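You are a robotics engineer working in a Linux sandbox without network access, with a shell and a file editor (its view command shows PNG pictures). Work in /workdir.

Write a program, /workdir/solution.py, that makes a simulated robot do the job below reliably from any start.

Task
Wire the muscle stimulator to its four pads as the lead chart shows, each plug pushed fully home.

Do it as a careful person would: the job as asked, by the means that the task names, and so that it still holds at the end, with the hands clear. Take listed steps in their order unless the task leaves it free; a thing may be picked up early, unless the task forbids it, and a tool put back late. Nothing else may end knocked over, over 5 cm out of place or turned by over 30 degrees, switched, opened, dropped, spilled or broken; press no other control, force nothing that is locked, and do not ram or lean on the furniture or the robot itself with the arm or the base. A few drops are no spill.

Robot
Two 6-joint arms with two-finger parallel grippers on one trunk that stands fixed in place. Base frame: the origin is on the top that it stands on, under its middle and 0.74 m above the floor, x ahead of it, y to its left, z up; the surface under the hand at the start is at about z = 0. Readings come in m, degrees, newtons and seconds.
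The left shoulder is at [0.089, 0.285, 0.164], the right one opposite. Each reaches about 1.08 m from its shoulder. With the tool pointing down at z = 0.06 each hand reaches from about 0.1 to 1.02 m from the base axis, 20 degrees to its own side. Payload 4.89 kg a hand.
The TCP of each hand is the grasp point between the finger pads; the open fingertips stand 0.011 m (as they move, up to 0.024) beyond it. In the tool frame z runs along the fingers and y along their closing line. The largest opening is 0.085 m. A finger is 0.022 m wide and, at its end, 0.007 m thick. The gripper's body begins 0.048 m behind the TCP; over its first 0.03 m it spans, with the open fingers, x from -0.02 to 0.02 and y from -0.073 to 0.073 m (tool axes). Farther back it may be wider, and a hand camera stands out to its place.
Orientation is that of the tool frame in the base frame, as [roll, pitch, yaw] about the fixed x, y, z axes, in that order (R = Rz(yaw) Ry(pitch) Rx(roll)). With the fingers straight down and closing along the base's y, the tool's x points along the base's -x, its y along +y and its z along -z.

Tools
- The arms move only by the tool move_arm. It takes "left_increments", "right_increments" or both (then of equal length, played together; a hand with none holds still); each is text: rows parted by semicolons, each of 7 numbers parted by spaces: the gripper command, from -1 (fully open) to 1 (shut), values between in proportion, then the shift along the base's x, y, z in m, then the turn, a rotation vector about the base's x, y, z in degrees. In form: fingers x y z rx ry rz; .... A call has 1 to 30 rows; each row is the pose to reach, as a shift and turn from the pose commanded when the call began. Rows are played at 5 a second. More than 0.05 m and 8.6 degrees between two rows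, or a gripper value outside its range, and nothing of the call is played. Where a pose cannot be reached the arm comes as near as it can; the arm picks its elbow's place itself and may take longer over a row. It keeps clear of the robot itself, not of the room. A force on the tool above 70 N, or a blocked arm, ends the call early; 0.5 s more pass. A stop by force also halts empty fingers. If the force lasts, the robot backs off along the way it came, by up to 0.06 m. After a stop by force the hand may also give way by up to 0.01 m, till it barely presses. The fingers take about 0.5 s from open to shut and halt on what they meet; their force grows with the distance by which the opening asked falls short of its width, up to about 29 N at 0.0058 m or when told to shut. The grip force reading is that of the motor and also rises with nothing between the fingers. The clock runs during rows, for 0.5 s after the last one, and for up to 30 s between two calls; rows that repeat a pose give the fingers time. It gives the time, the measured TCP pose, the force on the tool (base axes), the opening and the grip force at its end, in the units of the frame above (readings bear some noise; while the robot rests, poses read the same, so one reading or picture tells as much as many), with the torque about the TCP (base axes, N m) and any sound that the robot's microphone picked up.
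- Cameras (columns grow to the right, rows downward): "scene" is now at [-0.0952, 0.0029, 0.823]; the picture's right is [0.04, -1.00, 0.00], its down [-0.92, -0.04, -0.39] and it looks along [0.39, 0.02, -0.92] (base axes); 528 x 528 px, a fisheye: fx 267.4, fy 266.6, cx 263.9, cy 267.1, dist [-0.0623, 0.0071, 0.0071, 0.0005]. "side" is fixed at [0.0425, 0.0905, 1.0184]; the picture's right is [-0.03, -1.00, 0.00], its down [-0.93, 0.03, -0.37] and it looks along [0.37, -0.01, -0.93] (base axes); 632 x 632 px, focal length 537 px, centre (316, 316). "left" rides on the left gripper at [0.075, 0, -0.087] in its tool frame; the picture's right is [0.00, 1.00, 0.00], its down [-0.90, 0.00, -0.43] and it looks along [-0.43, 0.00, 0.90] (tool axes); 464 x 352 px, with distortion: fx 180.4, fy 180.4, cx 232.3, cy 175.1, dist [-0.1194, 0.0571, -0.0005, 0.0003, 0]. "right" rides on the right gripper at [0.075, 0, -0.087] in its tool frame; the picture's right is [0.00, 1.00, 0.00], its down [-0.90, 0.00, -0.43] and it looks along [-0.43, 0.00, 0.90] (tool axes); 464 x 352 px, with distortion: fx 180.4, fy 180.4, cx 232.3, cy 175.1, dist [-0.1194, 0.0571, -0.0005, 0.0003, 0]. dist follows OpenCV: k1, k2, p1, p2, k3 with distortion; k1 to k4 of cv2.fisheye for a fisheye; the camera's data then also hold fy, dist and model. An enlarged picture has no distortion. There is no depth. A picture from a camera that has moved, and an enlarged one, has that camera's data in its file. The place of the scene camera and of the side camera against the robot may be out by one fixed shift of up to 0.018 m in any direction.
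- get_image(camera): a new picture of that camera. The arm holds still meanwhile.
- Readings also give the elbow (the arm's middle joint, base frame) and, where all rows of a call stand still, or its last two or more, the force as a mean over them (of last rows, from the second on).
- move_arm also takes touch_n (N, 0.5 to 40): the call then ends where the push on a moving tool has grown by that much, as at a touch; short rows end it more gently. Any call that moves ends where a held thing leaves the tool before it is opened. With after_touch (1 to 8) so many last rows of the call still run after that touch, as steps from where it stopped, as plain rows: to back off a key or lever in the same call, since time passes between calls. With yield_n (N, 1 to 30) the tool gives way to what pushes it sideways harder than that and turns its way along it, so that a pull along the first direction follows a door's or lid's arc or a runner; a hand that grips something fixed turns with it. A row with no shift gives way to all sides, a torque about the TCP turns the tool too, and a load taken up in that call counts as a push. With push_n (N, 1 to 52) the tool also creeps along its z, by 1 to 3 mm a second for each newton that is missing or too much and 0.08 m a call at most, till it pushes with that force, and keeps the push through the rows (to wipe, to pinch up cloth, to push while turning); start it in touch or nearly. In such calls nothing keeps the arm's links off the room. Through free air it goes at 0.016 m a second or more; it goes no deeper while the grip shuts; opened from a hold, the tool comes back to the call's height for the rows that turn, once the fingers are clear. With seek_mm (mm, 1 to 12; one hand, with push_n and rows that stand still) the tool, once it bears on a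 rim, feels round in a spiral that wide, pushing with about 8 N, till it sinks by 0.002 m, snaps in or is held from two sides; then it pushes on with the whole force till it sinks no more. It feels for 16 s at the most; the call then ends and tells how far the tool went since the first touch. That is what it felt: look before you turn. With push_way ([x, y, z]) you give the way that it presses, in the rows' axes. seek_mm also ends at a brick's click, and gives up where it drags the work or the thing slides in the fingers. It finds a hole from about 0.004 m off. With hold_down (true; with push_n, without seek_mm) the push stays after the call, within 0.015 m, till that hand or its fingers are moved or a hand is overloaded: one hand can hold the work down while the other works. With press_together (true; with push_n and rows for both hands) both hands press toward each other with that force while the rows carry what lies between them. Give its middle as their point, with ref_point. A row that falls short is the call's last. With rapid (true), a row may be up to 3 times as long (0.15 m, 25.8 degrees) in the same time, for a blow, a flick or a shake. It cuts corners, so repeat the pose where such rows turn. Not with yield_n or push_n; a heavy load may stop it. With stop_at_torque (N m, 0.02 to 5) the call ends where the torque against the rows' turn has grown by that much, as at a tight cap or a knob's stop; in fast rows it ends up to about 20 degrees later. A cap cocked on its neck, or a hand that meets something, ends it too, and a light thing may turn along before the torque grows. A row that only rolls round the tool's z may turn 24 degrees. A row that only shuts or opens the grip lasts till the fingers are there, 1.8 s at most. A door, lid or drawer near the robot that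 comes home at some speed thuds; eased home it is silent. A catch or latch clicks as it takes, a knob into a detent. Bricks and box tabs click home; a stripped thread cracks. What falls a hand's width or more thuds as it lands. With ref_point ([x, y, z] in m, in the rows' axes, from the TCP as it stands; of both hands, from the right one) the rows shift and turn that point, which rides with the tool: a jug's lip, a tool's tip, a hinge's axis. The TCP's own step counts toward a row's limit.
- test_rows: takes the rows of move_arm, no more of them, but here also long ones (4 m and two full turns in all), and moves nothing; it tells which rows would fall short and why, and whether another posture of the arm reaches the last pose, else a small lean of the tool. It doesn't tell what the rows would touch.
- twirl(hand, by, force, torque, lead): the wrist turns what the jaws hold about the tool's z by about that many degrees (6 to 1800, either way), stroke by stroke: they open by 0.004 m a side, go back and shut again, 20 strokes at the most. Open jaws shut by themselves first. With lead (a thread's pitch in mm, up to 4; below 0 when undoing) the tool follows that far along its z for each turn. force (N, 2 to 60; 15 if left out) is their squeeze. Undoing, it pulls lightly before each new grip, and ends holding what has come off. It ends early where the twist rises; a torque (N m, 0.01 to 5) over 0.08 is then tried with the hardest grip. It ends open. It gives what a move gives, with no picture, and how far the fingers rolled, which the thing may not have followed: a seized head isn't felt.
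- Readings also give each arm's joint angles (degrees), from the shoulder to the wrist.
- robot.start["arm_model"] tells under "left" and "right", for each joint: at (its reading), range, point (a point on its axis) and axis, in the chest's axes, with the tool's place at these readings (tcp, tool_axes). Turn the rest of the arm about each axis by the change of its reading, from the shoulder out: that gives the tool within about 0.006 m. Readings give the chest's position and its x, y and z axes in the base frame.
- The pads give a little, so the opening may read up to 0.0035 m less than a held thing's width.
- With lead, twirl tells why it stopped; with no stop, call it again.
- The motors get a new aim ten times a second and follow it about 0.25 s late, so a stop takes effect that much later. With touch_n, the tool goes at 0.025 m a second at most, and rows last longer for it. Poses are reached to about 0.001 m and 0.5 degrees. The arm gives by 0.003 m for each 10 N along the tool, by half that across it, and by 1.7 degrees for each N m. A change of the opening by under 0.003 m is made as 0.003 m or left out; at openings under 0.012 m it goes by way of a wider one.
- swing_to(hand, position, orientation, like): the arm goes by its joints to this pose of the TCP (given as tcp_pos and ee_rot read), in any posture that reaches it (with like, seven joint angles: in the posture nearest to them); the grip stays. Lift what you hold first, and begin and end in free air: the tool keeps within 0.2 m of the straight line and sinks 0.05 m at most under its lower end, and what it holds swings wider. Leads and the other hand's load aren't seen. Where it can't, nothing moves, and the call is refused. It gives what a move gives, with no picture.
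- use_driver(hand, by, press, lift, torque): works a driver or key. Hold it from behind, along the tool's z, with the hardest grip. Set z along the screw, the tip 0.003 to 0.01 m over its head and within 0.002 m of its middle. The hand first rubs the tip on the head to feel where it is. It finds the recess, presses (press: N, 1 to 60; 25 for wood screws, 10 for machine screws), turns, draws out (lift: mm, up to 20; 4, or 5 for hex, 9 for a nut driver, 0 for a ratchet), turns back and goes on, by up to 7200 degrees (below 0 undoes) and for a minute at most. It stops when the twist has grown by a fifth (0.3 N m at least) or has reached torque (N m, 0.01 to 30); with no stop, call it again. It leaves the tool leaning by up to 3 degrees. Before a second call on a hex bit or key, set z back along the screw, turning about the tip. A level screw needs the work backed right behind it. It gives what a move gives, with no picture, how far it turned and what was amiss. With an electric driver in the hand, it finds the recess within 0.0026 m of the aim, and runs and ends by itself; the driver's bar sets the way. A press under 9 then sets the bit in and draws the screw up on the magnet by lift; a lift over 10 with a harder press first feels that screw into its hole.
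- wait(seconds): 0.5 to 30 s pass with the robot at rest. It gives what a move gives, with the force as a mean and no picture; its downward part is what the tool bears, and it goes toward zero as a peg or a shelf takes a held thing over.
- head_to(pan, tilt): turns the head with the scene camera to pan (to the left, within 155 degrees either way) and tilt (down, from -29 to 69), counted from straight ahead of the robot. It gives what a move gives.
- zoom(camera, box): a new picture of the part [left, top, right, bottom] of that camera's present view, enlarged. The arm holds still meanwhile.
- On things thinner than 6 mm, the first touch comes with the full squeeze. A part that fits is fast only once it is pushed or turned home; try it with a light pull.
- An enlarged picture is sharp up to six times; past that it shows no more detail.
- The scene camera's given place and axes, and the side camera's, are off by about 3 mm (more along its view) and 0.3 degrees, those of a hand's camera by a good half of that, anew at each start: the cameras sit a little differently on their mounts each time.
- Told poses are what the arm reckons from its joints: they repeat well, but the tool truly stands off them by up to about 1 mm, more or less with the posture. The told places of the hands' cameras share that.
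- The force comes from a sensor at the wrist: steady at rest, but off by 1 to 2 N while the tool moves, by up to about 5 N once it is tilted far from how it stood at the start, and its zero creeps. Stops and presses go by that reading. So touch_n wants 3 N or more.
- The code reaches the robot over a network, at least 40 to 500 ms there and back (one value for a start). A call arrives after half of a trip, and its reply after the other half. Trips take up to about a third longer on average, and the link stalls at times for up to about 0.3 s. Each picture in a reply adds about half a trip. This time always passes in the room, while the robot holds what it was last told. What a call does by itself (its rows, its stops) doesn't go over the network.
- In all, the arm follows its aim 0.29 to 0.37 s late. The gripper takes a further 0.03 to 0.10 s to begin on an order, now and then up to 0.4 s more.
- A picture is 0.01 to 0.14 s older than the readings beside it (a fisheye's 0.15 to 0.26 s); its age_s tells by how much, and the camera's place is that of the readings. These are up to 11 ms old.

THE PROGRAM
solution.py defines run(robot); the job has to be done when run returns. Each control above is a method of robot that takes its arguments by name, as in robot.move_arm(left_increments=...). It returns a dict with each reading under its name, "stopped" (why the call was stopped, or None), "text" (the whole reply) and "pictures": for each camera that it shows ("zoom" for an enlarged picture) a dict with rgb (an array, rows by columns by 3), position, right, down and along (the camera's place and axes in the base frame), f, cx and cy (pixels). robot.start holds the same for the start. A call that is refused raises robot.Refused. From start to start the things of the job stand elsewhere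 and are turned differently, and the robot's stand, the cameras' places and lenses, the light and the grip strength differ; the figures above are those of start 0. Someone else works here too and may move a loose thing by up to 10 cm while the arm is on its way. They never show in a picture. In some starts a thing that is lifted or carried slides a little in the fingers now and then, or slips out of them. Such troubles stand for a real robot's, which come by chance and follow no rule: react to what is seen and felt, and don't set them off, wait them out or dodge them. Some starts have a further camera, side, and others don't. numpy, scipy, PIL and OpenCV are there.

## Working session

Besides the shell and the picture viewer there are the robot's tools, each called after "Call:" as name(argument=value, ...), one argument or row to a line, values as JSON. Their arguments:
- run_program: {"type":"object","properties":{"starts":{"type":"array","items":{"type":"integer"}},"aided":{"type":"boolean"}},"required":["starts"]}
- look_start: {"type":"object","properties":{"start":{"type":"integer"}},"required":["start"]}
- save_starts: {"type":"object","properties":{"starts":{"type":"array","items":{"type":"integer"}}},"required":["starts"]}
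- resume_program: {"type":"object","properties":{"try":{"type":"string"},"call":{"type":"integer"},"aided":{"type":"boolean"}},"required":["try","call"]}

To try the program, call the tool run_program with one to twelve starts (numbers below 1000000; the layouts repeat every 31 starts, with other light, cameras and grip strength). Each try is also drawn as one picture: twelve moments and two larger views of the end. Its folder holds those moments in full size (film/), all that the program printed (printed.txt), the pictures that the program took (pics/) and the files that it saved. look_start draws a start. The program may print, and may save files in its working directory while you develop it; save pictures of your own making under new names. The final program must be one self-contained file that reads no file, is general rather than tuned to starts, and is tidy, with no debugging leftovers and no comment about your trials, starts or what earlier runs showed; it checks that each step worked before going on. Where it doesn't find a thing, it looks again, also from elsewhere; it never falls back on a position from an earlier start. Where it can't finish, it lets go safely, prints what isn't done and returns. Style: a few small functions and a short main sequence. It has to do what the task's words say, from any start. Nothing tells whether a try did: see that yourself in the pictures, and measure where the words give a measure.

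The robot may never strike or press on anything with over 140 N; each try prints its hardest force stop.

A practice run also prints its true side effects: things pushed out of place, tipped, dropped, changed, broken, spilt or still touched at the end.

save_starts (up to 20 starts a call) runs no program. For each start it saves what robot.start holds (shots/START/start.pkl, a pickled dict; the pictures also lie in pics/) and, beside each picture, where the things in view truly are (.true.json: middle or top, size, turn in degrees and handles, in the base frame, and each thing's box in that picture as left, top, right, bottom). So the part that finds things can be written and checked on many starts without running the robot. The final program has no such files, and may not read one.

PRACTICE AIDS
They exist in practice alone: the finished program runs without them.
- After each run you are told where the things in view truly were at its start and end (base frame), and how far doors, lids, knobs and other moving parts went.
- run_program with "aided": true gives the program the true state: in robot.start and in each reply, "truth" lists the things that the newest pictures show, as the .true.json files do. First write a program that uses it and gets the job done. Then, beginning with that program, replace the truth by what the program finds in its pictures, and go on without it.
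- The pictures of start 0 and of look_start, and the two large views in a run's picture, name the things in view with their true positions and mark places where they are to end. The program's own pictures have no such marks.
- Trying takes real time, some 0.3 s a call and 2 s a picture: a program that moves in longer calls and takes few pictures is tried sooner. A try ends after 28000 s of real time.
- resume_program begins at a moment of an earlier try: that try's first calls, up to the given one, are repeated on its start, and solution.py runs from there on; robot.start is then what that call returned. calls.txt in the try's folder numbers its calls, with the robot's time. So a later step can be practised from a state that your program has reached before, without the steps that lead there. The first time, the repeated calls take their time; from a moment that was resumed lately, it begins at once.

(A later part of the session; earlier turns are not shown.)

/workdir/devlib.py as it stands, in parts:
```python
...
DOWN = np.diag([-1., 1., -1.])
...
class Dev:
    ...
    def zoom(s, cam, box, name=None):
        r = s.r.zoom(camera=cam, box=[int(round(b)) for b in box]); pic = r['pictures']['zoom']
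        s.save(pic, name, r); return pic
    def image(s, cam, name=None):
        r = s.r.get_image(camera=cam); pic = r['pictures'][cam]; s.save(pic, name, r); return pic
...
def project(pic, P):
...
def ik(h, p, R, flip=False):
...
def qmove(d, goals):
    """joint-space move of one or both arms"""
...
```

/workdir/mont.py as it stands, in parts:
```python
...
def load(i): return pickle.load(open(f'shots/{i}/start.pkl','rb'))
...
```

```bash
cd /workdir; ls; cat devlib.py; cat fitc.py | head -80; cat mm.py; cat mont.py; cat meas.py
```

```text
devlib.py
fitc.py
meas.py
mm.py
mont.py
pics
runs
shots
solution.py
start0
t1.py
v
import numpy as np, cv2, pickle, time
from scipy.spatial.transform import Rotation as Rot
np.set_printoptions(precision=4, suppress=True, linewidth=200)
DOWN = np.diag([-1., 1., -1.])
def Rz(d): return Rot.from_euler('z', d, degrees=True).as_matrix()
def Ry(d): return Rot.from_euler('y', d, degrees=True).as_matrix()
def Rx(d): return Rot.from_euler('x', d, degrees=True).as_matrix()
class Dev:
    def __init__(s, robot):
        s.r = robot; s.last = robot.start; s.g = {'left': -1, 'right': -1}; s.n = 0
        for h in s.g:
            s.g[h] = float(np.clip(1 - 2*s.last[h+'_width']/0.085, -1, 1))
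            if s.last[h+'_finger_force'] > 8: s.g[h] = 1
    def pose(s, h):
        return np.array(s.last[h+'_tcp_pos']), Rot.from_euler('xyz', s.last[h+'_ee_rot'], degrees=True).as_matrix()
    def rows(s, h, p, R, step=0.045, ang=8):
        p0, R0 = s.pose(h)
        d = np.array(p)-p0; w = Rot.from_matrix(R@R0.T).as_rotvec(degrees=True)
        n = int(max(1, np.ceil(np.linalg.norm(d)/step), np.ceil(np.linalg.norm(w)/ang)))
        return [[s.g[h], *(d*k/n), *(w*k/n)] for k in range(1, n+1)]
    def txt(s, rows): return '; '.join(' '.join(f'{v:.5f}' for v in r) for r in rows)
    def move(s, h, p=None, R=None, step=0.045, ang=8, show=False, **kw):
        p0, R0 = s.pose(h)
        if p is None: p = p0
        if R is None: R = R0
        while True:
            rows = s.rows(h, p, R, step, ang)
            s.last = s.r.move_arm(**{h+'_increments': s.txt(rows[:30])}, **kw)
            if len(rows) <= 30 or s.last['stopped']: break
        s.rep(h, show)
        return s.last
    def rep(s, h, show=False):
        l = s.last
        print(h, l['t'], l[h+'_tcp_pos'], l[h+'_ee_rot'], 'F', l[h+'_wrist_force'], 'T', l[h+'_wrist_torque'], 'w', l[h+'_width'], l[h+'_finger_force'], 'q', l[h+'_joint angles'], l['stopped'])
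        if show: print(l['text'])
    def raw(s, h, rows, show=False, **kw):
        s.last = s.r.move_arm(**{h+'_increments': s.txt(rows)}, **kw); s.rep(h, show); return s.last
    def grip(s, h, w, show=False):
        s.g[h] = float(np.clip(1 - 2*w/0.085, -1, 1))
        return s.raw(h, [[s.g[h], 0, 0, 0, 0, 0, 0]], show)
    def swing(s, h, p, R, like=None, show=False):
        kw = {} if like is None else {'like': list(map(float, like))}
        s.last = s.r.swing_to(hand=h, position=list(map(float, p)), orientation=list(map(float, Rot.from_matrix(R).as_euler('xyz', degrees=True))), **kw)
        s.rep(h, show); return s.last
    def zoom(s, cam, box, name=None):
        r = s.r.zoom(camera=cam, box=[int(round(b)) for b in box]); pic = r['pictures']['zoom']
        s.save(pic, name, r); return pic
    def image(s, cam, name=None):
        r = s.r.get_image(camera=cam); pic = r['pictures'][cam]; s.save(pic, name, r); return pic
    def save(s, pic, name, r):
        if name:
            cv2.imwrite(name+'.png', pic['rgb'][..., ::-1])
            pickle.dump({'pic': pic, 'read': {k: v for k, v in s.last.items() if k != 'pictures'}, 'truth': r.get('truth')}, open(name+'.pkl', 'wb'))
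def project(pic, P):
    P = np.atleast_2d(P) - pic['position']
    x, y, z = P@pic['right'], P@pic['down'], P@pic['along']
    a, b = x/z, y/z
    if pic.get('model') == 'radial':
        k1, k2, p1, p2, k3 = pic['dist']; r2 = a*a+b*b; k = 1+k1*r2+k2*r2*r2+k3*r2**3
        a, b = a*k+2*p1*a*b+p2*(r2+2*a*a), b*k+p1*(r2+2*b*b)+2*p2*a*b
    elif pic.get('model') == 'fisheye':
        r = np.hypot(x, y); th = np.arctan2(r, z); k = pic['dist']
        td = th*(1+k[0]*th**2+k[1]*th**4+k[2]*th**6+k[3]*th**8); a, b = x/r*td, y/r*td
    return np.stack([pic['cx']+pic['f']*a, pic['cy']+pic.get('fy', pic['f'])*b], -1)
def unit(v): v = np.array(v, float); return v/np.linalg.norm(v)
def hd(deg): return np.array([np.cos(np.radians(deg)), np.sin(np.radians(deg)), 0.])
DN = np.array([0, 0, -1.])
def frame(a, b, th):
    """pin along a, tool z = sin(th) a + cos(th) b, camera on the pin's side"""
    t = np.radians(th); z = np.sin(t)*a+np.cos(t)*b; x = np.cos(t)*a-np.sin(t)*b
    return np.stack([x, np.cross(z, x), z], 1)
def tr(r, *names):
    for t in r.get('truth') or []:
        if any(n in t['name'] for n in names): print('   T', {k: v for k, v in t.items() if k not in ('size', 'foot_top_z', 'box', 'corners')})
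LIM = np.array([[-170, 170], [-95, 112], [2, 164], [-66, 273], [-170, 170], [-175, 175.]])
def fk(h, q):
    q1, q2, q4, q5, q6, q7 = np.radians(q)
    er = np.array([np.cos(q1), np.sin(q1), 0]); el = np.array([-er[1], er[0], 0]); ez = np.array([0, 0, 1.])
    S = np.array([0.06, -0.42, 0.164])
    E = S+0.425*(np.sin(q2)*er+np.cos(q2)*ez)
    W1 = E+0.392*(np.sin(q2+q4)*er+np.cos(q2+q4)*ez)
    ph = q2+q4-q5; u = np.cos(ph)*er-np.sin(ph)*ez; w = -np.sin(ph)*er-np.cos(ph)*ez
    W3 = W1+0.134*el+0.1*u
    z = np.sin(q6)*w+np.cos(q6)*el
    x = -u*np.cos(q7)-np.cross(z, u)*np.sin(q7)
    p = W3+0.242*z
    if h == 'left':
        M = np.array([1, -1, 1.]); p, x, z = p*M, x*M, z*M
    return p, np.stack([x, np.cross(z, x), z], 1)
def ik(h, p, R, flip=False):
    x, z = R[:, 0], R[:, 2]; p = np.array(p, float)
    if h == 'left':
        M = np.array([1, -1, 1.]); p, x, z = p*M, x*M, z*M
    W = p-0.242*z-np.array([0.06, -0.42, 0.164]); rho = np.hypot(W[0], W[1])
    if rho < 0.135: return None
    q1 = np.arctan2(W[1], W[0])-np.arcsin(0.134/rho)
    er = np.array([np.cos(q1), np.sin(q1), 0]); el = np.array([-er[1], er[0], 0])
    q6 = np.arccos(np.clip(z@el, -1, 1))*(-1 if flip else 1)
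    w = (z-np.cos(q6)*el)/np.sin(q6); ph = np.arctan2(-w@er, -w[2])
    u = np.cos(ph)*er-np.sin(ph)*np.array([0, 0, 1.])
    r, zz = W@er-0.1*np.cos(ph), W[2]+0.1*np.sin(ph)
    c = (r*r+zz*zz-0.425**2-0.392**2)/(2*0.425*0.392)
    if abs(c) > 1: return None
    q4 = np.arccos(c); q2 = np.arctan2(r, zz)-np.arctan2(0.392*np.sin(q4), 0.425+0.392*c)
    q7 = np.arctan2(-x@np.cross(z, u), -x@u)
    q = np.degrees([q1, q2, q4, q2+q4-ph, q6, q7]); q[0] = (q[0]+180) % 360-180; q[3] = (q[3]+76) % 360-76
    return q
def jq(d, h): return np.delete(np.array(d.last[h+'_joint angles']), 2)
def q7(q): return np.insert(q, 2, 0)
def jmove(d, h, p, R, **kw):
    q0 = jq(d, h); q1 = ik(h, p, R, q0[4] < 0); p0, R0 = d.pose(h); p = np.array(p)
    assert q1 is not None
    n = int(max(1, np.ceil(np.linalg.norm(p-p0)/0.04), np.ceil((np.abs(q1-q0)[[0, 4, 5]].sum()+abs((q1-q0)@[0, 1, 1, -1, 0, 0]))/7.5)))
    P = [(p0+(p-p0)*k/n, fk(h, q0+(q1-q0)*k/n)[1]) for k in range(1, n)]+[(p, R)]
    for i in range(0, n, 18):
        p0, R0 = d.pose(h)
        d.raw(h, [[d.g[h], *(a-p0), *Rot.from_matrix(b@R0.T).as_rotvec(degrees=True)] for a, b in P[i:i+18]], **kw)
def qmove(d, goals):
    """joint-space move of one or both arms"""
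    Q0 = {h: jq(d, h) for h in goals}
    n = 1
    for h, q1 in goals.items():
        P = [fk(h, Q0[h]+(np.array(q1)-Q0[h])*k/40) for k in range(41)]
        n = max(n, max(np.linalg.norm(a[0]-b[0]) for a, b in zip(P, P[1:]))*40/0.045, max(np.degrees(Rot.from_matrix(a[1]@b[1].T).magnitude()) for a, b in zip(P, P[1:]))*40/7.5)
    n = int(np.ceil(n))
    for i in range(0, n, 20):
        kw = {}
        for h, q1 in goals.items():
            p0, R0 = d.pose(h)
            P = [fk(h, Q0[h]+(np.array(q1)-Q0[h])*k/n) for k in range(i+1, min(n, i+20)+1)]
            kw[h+'_increments'] = d.txt([[d.g[h], *(a-p0), *Rot.from_matrix(b@R0.T).as_rotvec(degrees=True)] for a, b in P])
        d.last = d.r.move_arm(**kw)
    for h in goals: d.rep(h)
from devlib import *
import re,sys
def segd(a,b,c,d):
    t=np.linspace(0,1,41)[:,None]; P=a+(b-a)*t; e=d-c
    s=np.clip((P-c)@e/max(e@e,1e-9),0,1)[:,None]; return np.linalg.norm(P-c-s*e,axis=1).min()
def caps(h,q):
    q1,q2,q4,q5,q6,q7=np.radians(q)
    er=np.array([np.cos(q1),np.sin(q1),0]); el=np.array([-er[1],er[0],0]); ez=np.array([0,0,1.])
    S=np.array([0.06,-0.42,0.164]); ua=np.sin(q2)*er+np.cos(q2)*ez; fa=np.sin(q2+q4)*er+np.cos(q2+q4)*ez
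    E=S+0.425*ua; W1=E+0.392*fa
    ph=q2+q4-q5; u=np.cos(ph)*er-np.sin(ph)*ez; w=-np.sin(ph)*er-np.cos(ph)*ez
    W2=W1+0.134*el; W3=W2+0.1*u; z=np.sin(q6)*w+np.cos(q6)*el; x=-u*np.cos(q7)-np.cross(z,u)*np.sin(q7); y=np.cross(z,x); p=W3+0.242*z
    C={'base':(S-0.164*ez,S-0.1*ez,0.075),'sh':(S-0.1*ez,S+0.02*ez,0.06),'sh2':(S+0.038*el,S+0.158*el,0.06),'ua':(S+0.138*el,S+0.138*el+0.4*ua,0.05),
       'el':(E+0.027*el,E+0.147*el,0.055),'fa':(E+0.007*el+0.01*fa,E+0.007*el+0.39*fa,0.038),'w1':(W1-0.013*el,W1+0.127*el,0.04),'w2':(W2-0.01*u,W2+0.11*u,0.04),
       'w3':(W3-0.02*z,W3+0.1*z,0.04),'gb':(W3+0.1*z,p-0.09*z,0.04),'kn':(p-0.06*z-0.05*y,p-0.06*z+0.05*y,0.02),'fi':(p-0.05*z,p+0.012*z,0.015),'cam':(p-0.1*z+0.08*x,p-0.1*z+0.081*x,0.02)}
    M=np.array([1,-1 if h=='left' else 1,1.])
    return {k:(a*M,b*M,r) for k,(a,b,r) in C.items()}
if __name__=='__main__':
  for o in pickle.load(open(sys.argv[1],'rb')):
    m=re.search(r'row 1: (.*?); short by ([\d.]+) m and ([\d.]+)',o['text'])
    if not m: print('ok',o['tgt'],o['text'][:60]); continue
    d=unit(o['tgt']-o['p']); p=o['tgt']-d*float(m[2]); h=o['h']; q0=o['q'+h[0]]
    q=ik(h,p,o['R'],q0[4]<0)
    if q is None: print('noik',m[1]); continue
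    C=caps(h,q); L=[]
    for a in ['w1','w2','w3','gb','kn','fi','cam','fa']:
        for b in ['base','sh','sh2','ua']+(['fa'] if a in('gb','kn','fi','cam','w3') else []):
            if a=='fa' and b=='ua': continue
            L.append((round(segd(*C[a][:2],*C[b][:2])-C[a][2]-C[b][2],3),a,b))
    L.sort(); print(m[1][-22:],m[3],p.round(3),q.round(0),[(float(a),b,c) for a,b,c in L[:2]],'ANO' if 'another' in o['text'] else '')
import sys,cv2,numpy as np
# mm.py out cols scale files...
out,cols,sc=sys.argv[1],int(sys.argv[2]),float(sys.argv[3])
ims=[]
for f in sys.argv[4:]:
    im=cv2.imread(f)
    if im is None: continue
    im=cv2.resize(im,None,fx=sc,fy=sc,interpolation=cv2.INTER_AREA if sc<1 else cv2.INTER_CUBIC)
    cv2.putText(im,f.split('/')[-1][:-4],(4,14),0,0.45,(255,0,255),1); ims.append(im)
H=max(i.shape[0] for i in ims);W=max(i.shape[1] for i in ims)
ims=[cv2.copyMakeBorder(i,0,H-i.shape[0],0,W-i.shape[1],0) for i in ims]
while len(ims)%cols: ims.append(ims[0]*0)
cv2.imwrite(out,np.vstack([np.hstack(ims[i:i+cols]) for i in range(0,len(ims),cols)]))
import pickle,sys,numpy as np,cv2
def load(i): return pickle.load(open(f'shots/{i}/start.pkl','rb'))
if __name__=='__main__':
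    for g in range(0,16,4):
        ims=[]
        for i in range(g,g+4):
            s=load(i); im=s['pictures']['side']['rgb'].copy()
            cv2.putText(im,str(i),(10,30),0,1,(255,0,0),2); ims.append(im)
        m=np.vstack([np.hstack(ims[:2]),np.hstack(ims[2:])])
        cv2.imwrite(f'v/side{g}.png',m[...,::-1])
from devlib import *
def L(n): return pickle.load(open(f'runs/003_start0/{n}.pkl','rb'))['pic']
def ray(p,u,v):
    if p.get('model')=='radial':
        K=np.array([[p['f'],0,p['cx']],[0,p['fy'],p['cy']],[0,0,1]])
        a,b=cv2.undistortPoints(np.array([[[u,v]]],float),K,np.array(p['dist']))[0,0]
    else: a,b=(u-p['cx'])/p['f'],(v-p['cy'])/p['f']
    d=a*p['right']+b*p['down']+p['along']; return d/np.linalg.norm(d)
def onz(p,u,v,z):
    d=ray(p,u,v); return p['position']+d*(z-p['position'][2])/d[2]
p=L('a7')
pts=[onz(p,u,v,0.006) for u,v in [(150,42),(148,103),(143,212),(141,250),(124,160),(168,160)]]
print(pts,[np.linalg.norm(pts[i]-pts[0]) for i in range(4)],np.linalg.norm(pts[4]-pts[5]))
p=L('a5')
pts=np.array([onz(p,u-632,v-632,0.028) for u,v in [(839.5,715),(1064,728),(835,880),(1022,889),(810,712),(871,712)]]);print(pts)
print(np.linalg.norm(pts[0]-pts[1]),np.linalg.norm(pts[0]-pts[2]),np.linalg.norm(pts[4]-pts[5]),pts[:4].mean(0))
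pts=np.array([onz(p,u-632,v-632,0.008) for u,v in [(777,705),(908,705)]]);print(pts)
p=L('a2')
n=np.array([np.cos(np.radians(8)),np.sin(np.radians(8)),0]);c=np.array([.37,.195,0]);t=np.array([-n[1],n[0],0])
for u,v in [(742,190),(821,182.5),(904,174),(990,165),(888,176),(921,173),(690,246),(1060,212)]:
    d=ray(p,u-632,v); P=p['position']+d*((c-0.055*n-p['position'])@n)/(d@n); print(P,(P-c)@t)
for u,v in [(730,342),(1010,316),(880,283),(876,308),(822,258),(911,251)]:
    P=onz(p,u-632,v,0.074); print(P,(P-c)@n,(P-c)@t)
```

View /workdir/start0/pics/000_scene.png

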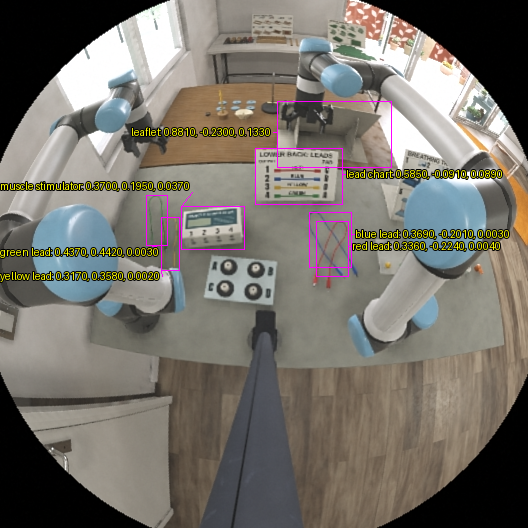

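View /workdir/start0/pics/000_side.png

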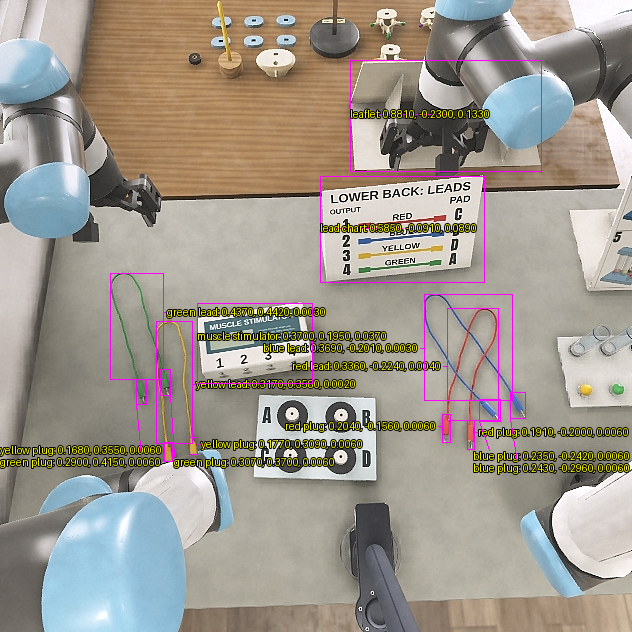

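```bash
cd /workdir; cat > tab.py <<'E'
import json,glob,numpy as np
from mont import load
for i in range(21):
    T={}
    for f in glob.glob(f'shots/{i}/pics/*.true.json'):
        j=json.load(open(f))
        L=j if isinstance(j,list) else j.get('things',j)
        for t in L:
            k=(t['name'],tuple(np.round(t.get('middle',t.get('top',[0,0,0])),3)))
            T[k]=t
    if i==0: print(list(T.values())[0]); print([k for k in T])
    s=load(i)
    print(i,list(s['pictures']),s['left_tcp_pos'],s['right_tcp_pos'])
E
python tab.py; cat t1.py | head -50
```

```text
{'name': 'red lead', 'centre': [0.336, -0.224, 0.004], 'corners': [[0.428, -0.28, 0.002], [0.437, -0.253, 0.004], [0.227, -0.161, 0.006], [0.215, -0.203, 0.006]], 'top_z': 0.006}
[('red lead', (np.int64(0), np.int64(0), np.int64(0))), ('red plug', (np.int64(0), np.int64(0), np.int64(0))), ('blue lead', (np.int64(0), np.int64(0), np.int64(0))), ('blue plug', (np.int64(0), np.int64(0), np.int64(0))), ('yellow lead', (np.int64(0), np.int64(0), np.int64(0))), ('yellow plug', (np.int64(0), np.int64(0), np.int64(0))), ('green lead', (np.int64(0), np.int64(0), np.int64(0))), ('green plug', (np.int64(0), np.int64(0), np.int64(0))), ('lead chart', (np.int64(0), np.int64(0), np.int64(0))), ('muscle stimulator', (np.int64(0), np.int64(0), np.int64(0))), ('leaflet', (np.int64(0), np.int64(0), np.int64(0)))]
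0 ['scene', 'right', 'left', 'side'] [0.4823, 0.3732, 0.3081] [0.553, -0.0936, 0.3317]
1 ['scene', 'right', 'left', 'side'] [0.1355, 0.6561, 0.2817] [0.384, 0.0556, 0.3084]
2 ['scene', 'right', 'left', 'side'] [0.4027, 0.47, 0.3713] [0.3831, 0.063, 0.3507]
3 ['scene', 'right', 'left', 'side'] [0.634, 0.4735, 0.2736] [0.5571, -0.0657, 0.3496]
4 ['scene', 'right', 'left', 'side'] [0.1628, 0.6759, 0.3208] [0.4693, 0.0719, 0.2686]
5 ['scene', 'right', 'left', 'side'] [0.1429, 0.6601, 0.3615] [0.4706, 0.0621, 0.2741]
6 ['scene', 'right', 'left', 'side'] [0.3023, 0.7751, 0.3583] [0.4675, 0.0836, 0.3227]
7 ['scene', 'right', 'left', 'side'] [0.164, 0.6776, 0.3764] [0.4746, 0.0235, 0.3088]
8 ['scene', 'right', 'left', 'side'] [0.1571, 0.6706, 0.3608] [0.388, 0.0293, 0.3253]
9 ['scene', 'right', 'left', 'side'] [0.6224, 0.4707, 0.3093] [0.4745, -0.016, 0.3454]
10 ['scene', 'right', 'left', 'side'] [0.5569, 0.3598, 0.3559] [0.3876, -0.0226, 0.3713]
11 ['scene', 'right', 'left', 'side'] [0.3481, 0.5397, 0.3367] [0.4749, 0.0161, 0.2762]
12 ['scene', 'right', 'left', 'side'] [0.309, 0.7795, 0.3671] [0.4657, 0.091, 0.2765]
13 ['scene', 'right', 'left', 'side'] [0.4877, 0.629, 0.2886] [0.4662, 0.0901, 0.3031]
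14 ['scene', 'right', 'left', 'side'] [0.5352, 0.6043, 0.354] [0.3825, 0.0665, 0.3647]
15 ['scene', 'right', 'left', 'side'] [0.3682, 0.4846, 0.3216] [0.3869, 0.0371, 0.3446]
16 ['scene', 'right', 'left', 'side'] [0.1621, 0.6751, 0.3022] [0.5607, 0.0142, 0.313]
17 ['scene', 'right', 'left', 'side'] [0.2046, 0.7897, 0.3273] [0.472, 0.0506, 0.2822]
18 ['scene', 'right', 'left', 'side'] [0.3096, 0.7729, 0.3608] [0.3876, 0.0202, 0.3539]
19 ['scene', 'right', 'left', 'side'] [0.156, 0.6696, 0.3207] [0.3858, 0.0466, 0.3145]
20 ['scene', 'right', 'left', 'side'] [0.3047, 0.7763, 0.3573] [0.4654, 0.0932, 0.2776]
def run(robot):
    d = Dev(robot); h = 'right'; n = hd(8)
    def state():
        r = robot.get_image(camera='right'); T = r['truth']
        t = [t for t in T if t['name'] == 'red plug' and t['tilt'] > 60]
        s = [t for t in T if t['name'] == 'muscle stimulator'][0]; nn = hd(s['yaw']+90)
        print('   STIM', s['centre'], s['yaw'], [(float(round((np.array(x['centre'])-s['centre'])@nn+0.081, 4)), x['tilt'], x['yaw']) for x in t])
        return np.array(s['centre']), nn
    p, R = d.pose(h); tipT = np.array([0.031, 0.0003, 0.0187])
    for off, dz in ((-0.066, 0), (0.022, 0), (0.066, -0.0025)):
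        c, n = state(); c[2] = 0.036
        hole = c-0.055*n+off*np.cross([0, 0, 1], n); R2 = frame(n, DN, 0)
        d.move(h, d.pose(h)[0]-0.01*n); d.move(h, hole-0.01*n-R2@tipT, R2); d.move(h, hole-0.002*n-R2@tipT, R2); d.move(h, hole-0.002*n-R2@tipT, R2)
        p0 = d.pose(h)[0]
        r = d.raw(h, [[1, 0, 0, 0, 0, 0, 0]]*15, push_n=8, push_way=list(n), yield_n=1)
        if dz: d.raw(h, [[1, 0, 0, dz, 0, 0, 0]])
        for F in (10, 11, 12, 13, 14, 15, 16, 17, 18, 20, 22, 24):
            r = d.raw(h, [[1, 0, 0, 0, 0, 0, 0]]*6, push_n=F, push_way=list(n), show=False)
            print('  F', F, 'travel', round((d.pose(h)[0]-p0)@n-0.002, 4), r.get('right_mean force'), [l for l in r['text'].split('\n') if ':' not in l or 'push' in l or 'sound' in l])
            if (d.pose(h)[0]-p0)@n > 0.019: break
        state()
        for k in range(3):
            r = d.raw(h, [[1, *(-0.008*n), 0, 0, 0]])
```

```bash
cd /workdir; cat > tab.py <<'E'
import json,glob,numpy as np
from mont import load
def truth(i):
    T={}
    for f in sorted(glob.glob(f'shots/{i}/pics/*.true.json')):
        j=json.load(open(f))
        L=j if isinstance(j,list) else j.get('things',j)
        for t in L:
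            k=(t['name'],tuple(np.round(t['centre'],3)))
            T[k]=t
    return list(T.values())
if __name__=='__main__':
  for i in range(21):
    T=truth(i)
    if i==0: print([t for t in T if 'plug' in t['name']][0]); print(set(t['name'] for t in T))
    s=''
    for t in T:
        if t['name']=='muscle stimulator': s+=' S(%.2f,%.2f,%.0f)'%(*t['centre'][:2],t['yaw'])
        if t['name']=='lead chart': s+=' C(%.2f,%.2f,%.0f)'%(*t['centre'][:2],t['yaw'])
    for c in ['red','blue','yellow','green']:
        s+=' '+c[0].upper()+':'
        for t in T:
            if t['name']==c+' plug': s+='(%.2f,%.2f,%.0f)'%(*t['centre'][:2],(t['yaw']-90)%360-180)
    print(i,s)
E
python tab.py; python - <<'E'
import cv2,numpy as np
from mont import load
ims=[]
for i in range(1,13):
    s=load(i); im=s['pictures']['side']['rgb'].copy()[60:600]
    cv2.putText(im,str(i),(10,30),0,1,(255,0,0),2); ims.append(cv2.resize(im,None,fx=0.62,fy=0.62,interpolation=cv2.INTER_AREA))
m=np.vstack([np.hstack(ims[k:k+4]) for k in (0,4,8)])
cv2.imwrite('v/m1.png',m[...,::-1])
E
```

```text
{'name': 'red plug', 'centre': [0.204, -0.156, 0.006], 'size': [0.012, 0.012, 0.052], 'yaw': -102.0, 'tilt': 90, 'foot_top_z': [-0.001, 0.013], 'box': [442, 414, 450, 442]}
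{'yellow lead', 'green lead', 'lead chart', 'red lead', 'leaflet', 'yellow plug', 'muscle stimulator', 'green plug', 'blue lead', 'red plug', 'blue plug'}
0  C(0.58,-0.09,-85) S(0.37,0.20,-82) R:(0.20,-0.16,-12)(0.19,-0.20,-6) B:(0.23,-0.24,39)(0.24,-0.30,20) Y:(0.17,0.35,11)(0.18,0.31,11) G:(0.29,0.41,20)(0.31,0.37,17)
1  C(0.55,0.21,-82) S(0.37,0.42,-80) R:(0.29,0.00,11)(0.30,-0.04,11) B:(0.14,-0.08,6)(0.14,-0.12,6) Y:(0.11,0.61,30)(0.13,0.57,30) G:(0.24,0.59,-12)(0.23,0.55,-12)
2  S(0.35,0.49,-92) C(0.53,0.22,-88) R:(0.11,0.15,40)(0.14,0.11,39) B:(0.24,0.04,0)(0.24,-0.00,0) Y:(0.29,0.78,-11)(0.28,0.73,-11) G:(0.17,0.66,-6)(0.17,0.62,-6)
3  C(0.62,0.04,-86) S(0.38,0.20,-96) R:(0.20,-0.19,-32)(0.18,-0.23,-32) B:(0.33,-0.29,0)(0.33,-0.34,0) Y:(0.23,0.53,21)(0.25,0.49,21) G:(0.14,0.24,37)
4  C(0.59,0.17,-94) S(0.37,0.42,-80) R:(0.31,0.11,15)(0.32,0.06,15) B:(0.12,0.01,-6)(0.12,-0.04,-6) Y:(0.12,0.64,-32)(0.10,0.60,-32) G:(0.25,0.51,-21)(0.23,0.46,-21)
5  C(0.50,0.28,-108) R:(0.28,0.00,-23)(0.26,-0.04,-23) B:(0.17,-0.10,-25)(0.15,-0.14,-25) Y:(0.16,0.69,-9)(0.16,0.64,-9) G:(0.33,0.58,12)(0.34,0.54,12)
6  C(0.49,0.31,-83) R:(0.10,0.13,-32)(0.07,0.10,-39) B:(0.16,0.01,-9)(0.16,-0.04,-17) Y:(0.31,0.84,10)(0.32,0.79,10) G:(0.19,0.66,-16)(0.17,0.62,-16)
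7  C(0.57,0.09,-89) R:(0.36,0.01,17)(0.37,-0.03,17) B:(0.17,-0.05,-31)(0.14,-0.09,-31) Y:(0.17,0.57,-21)(0.15,0.53,-21) G:(0.31,0.57,17)(0.32,0.53,17)
8  C(0.61,0.18,-84) R:(0.14,0.09,-20)(0.13,0.05,-20) B:(0.37,-0.12,-19)(0.36,-0.16,-19) Y:(0.31,0.68,-16)(0.30,0.64,-15) G:(0.18,0.57,17)(0.19,0.53,18)
9  C(0.62,-0.05,-88) S(0.35,0.22,-85) R:(0.22,-0.19,18)(0.24,-0.23,18) B:(0.36,-0.32,35)(0.39,-0.36,35) Y:(0.33,0.54,8)(0.34,0.49,8) G:(0.17,0.34,7)(0.17,0.29,7)
10  C(0.58,0.02,-72) S(0.37,0.19,-96) R:(0.35,-0.20,4)(0.36,-0.25,4) B:(0.31,-0.28,6)(0.32,-0.33,6) Y:(0.28,0.49,-29)(0.26,0.45,-29) G:(0.12,0.30,3)(0.12,0.25,3)
11  C(0.57,0.19,-85) S(0.34,0.39,-89) R:(0.18,-0.00,-7)(0.18,-0.05,-7) B:(0.35,-0.10,-16)(0.34,-0.14,-16) Y:(0.33,0.71,-25)(0.31,0.67,-25) G:(0.20,0.48,-12)(0.19,0.44,-12)
12  C(0.59,0.17,-90) R:(0.18,0.05,-3)(0.18,0.00,-3) B:(0.34,-0.03,7)(0.35,-0.07,7) Y:(0.25,0.76,21)(0.27,0.71,21) G:(0.22,0.65,3)(0.23,0.60,3)
13  S(0.36,0.46,-87) C(0.61,0.29,-92) R:(0.15,0.12,-17)(0.14,0.07,-17) B:(0.21,0.06,-5)(0.20,0.01,-5) Y:(0.11,0.64,-15) G:(0.27,0.64,35)(0.30,0.60,35)
14  C(0.49,0.28,-83) S(0.33,0.44,-88) R:(0.12,0.12,32)(0.15,0.09,32) B:(0.25,-0.03,16)(0.27,-0.07,16) Y:(0.15,0.68,-23)(0.13,0.64,-23) G:(0.18,0.57,-37)(0.16,0.54,-37)
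15  S(0.36,0.41,-86) C(0.60,0.26,-86) R:(0.36,0.01,-26)(0.34,-0.04,-26) B:(0.12,0.00,-20)(0.10,-0.04,-20) Y:(0.25,0.67,37)(0.28,0.64,37) G:(0.23,0.59,-1)(0.23,0.55,-1)
16  C(0.51,0.25,-102) S(0.33,0.39,-94) R:(0.15,0.02,30)(0.17,-0.02,30) B:(0.21,-0.11,-19)(0.19,-0.15,-19) Y:(0.15,0.58,31)(0.17,0.54,31) G:(0.15,0.48,31)(0.18,0.45,31)
17  C(0.61,0.26,-94) R:(0.15,0.14,-25)(0.13,0.10,-25) B:(0.27,-0.02,-26)(0.25,-0.07,-26) Y:(0.25,0.73,26)(0.27,0.69,26) G:(0.25,0.57,21)(0.26,0.53,21)
18  C(0.59,0.20,-101) R:(0.22,0.09,17)(0.23,0.04,17) B:(0.21,-0.02,-36)(0.18,-0.05,-36) Y:(0.24,0.71,27)(0.26,0.67,27) G:(0.23,0.54,-7)(0.23,0.50,-7)
19  C(0.55,0.18,-101) S(0.31,0.35,-90) R:(0.23,-0.05,17)(0.24,-0.10,17) B:(0.08,-0.13,-5)(0.08,-0.17,-5) Y:(0.33,0.62,-14)(0.32,0.57,-14) G:(0.23,0.50,-21)(0.21,0.46,-21)
20  C(0.47,0.24,-78) R:(0.08,0.15,-18)(0.07,0.11,-18) B:(0.14,-0.02,11)(0.15,-0.07,11) Y:(0.09,0.61,14)(0.10,0.57,14) G:(0.27,0.66,4)(0.28,0.62,4)
```

View /workdir/v/m1.png

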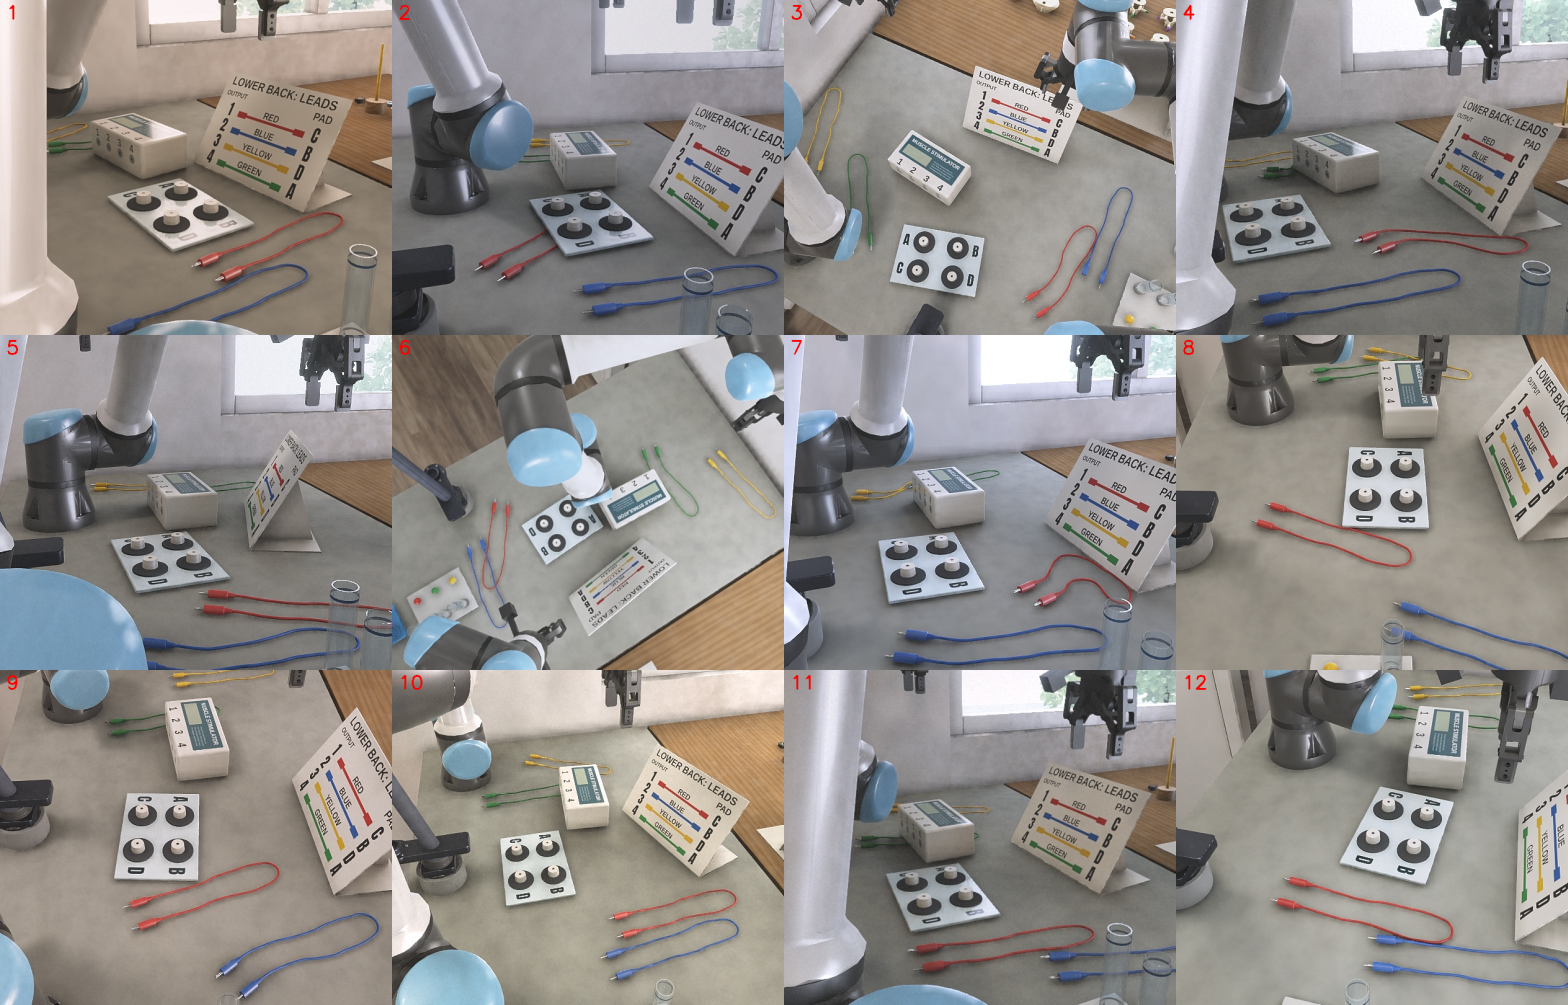

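```bash
cd /workdir; cat > t2.py <<'E'
def run(robot):
    d = Dev(robot); t0 = time.time()
    PARK = [80, -15, 45, 30, 90, 0]
    pickle.dump(robot.start.get('truth'), open('truth0.pkl', 'wb'))
    qmove(d, {'left': PARK, 'right': PARK})
    print('wall', time.time()-t0)
    pic = d.image('scene', 's0')
    def zbox(pic, P, name, cam='scene'):
        uv = project(pic, P); lo, hi = uv.min(0), uv.max(0); c = (lo+hi)/2; s = (hi-lo).max()/2
        return d.zoom(cam, [max(0, c[0]-s), max(0, c[1]-s), min(527, c[0]+s), min(527, c[1]+s)], name)
    zbox(pic, [[0.05, -0.4, 0], [0.05, 0.2, 0], [0.65, -0.4, 0], [0.65, 0.2, 0]], 's1')
    zbox(pic, [[0.05, 0.0, 0], [0.05, 0.6, 0], [0.65, 0.0, 0], [0.65, 0.6, 0]], 's2')
    zbox(pic, [[0.05, 0.3, 0], [0.05, 0.9, 0], [0.65, 0.3, 0], [0.65, 0.9, 0]], 's3')
    print('wall', time.time()-t0)
    qmove(d, {'right': ik('right', [0.3, 0.1, 0.36], DOWN)})
    d.image('right', 'r0'); d.zoom('right', [116, 20, 348, 196], 'r1')
    print('wall', time.time()-t0)
E
cat devlib.py t2.py > solution.py
```

```text
(no output)
```

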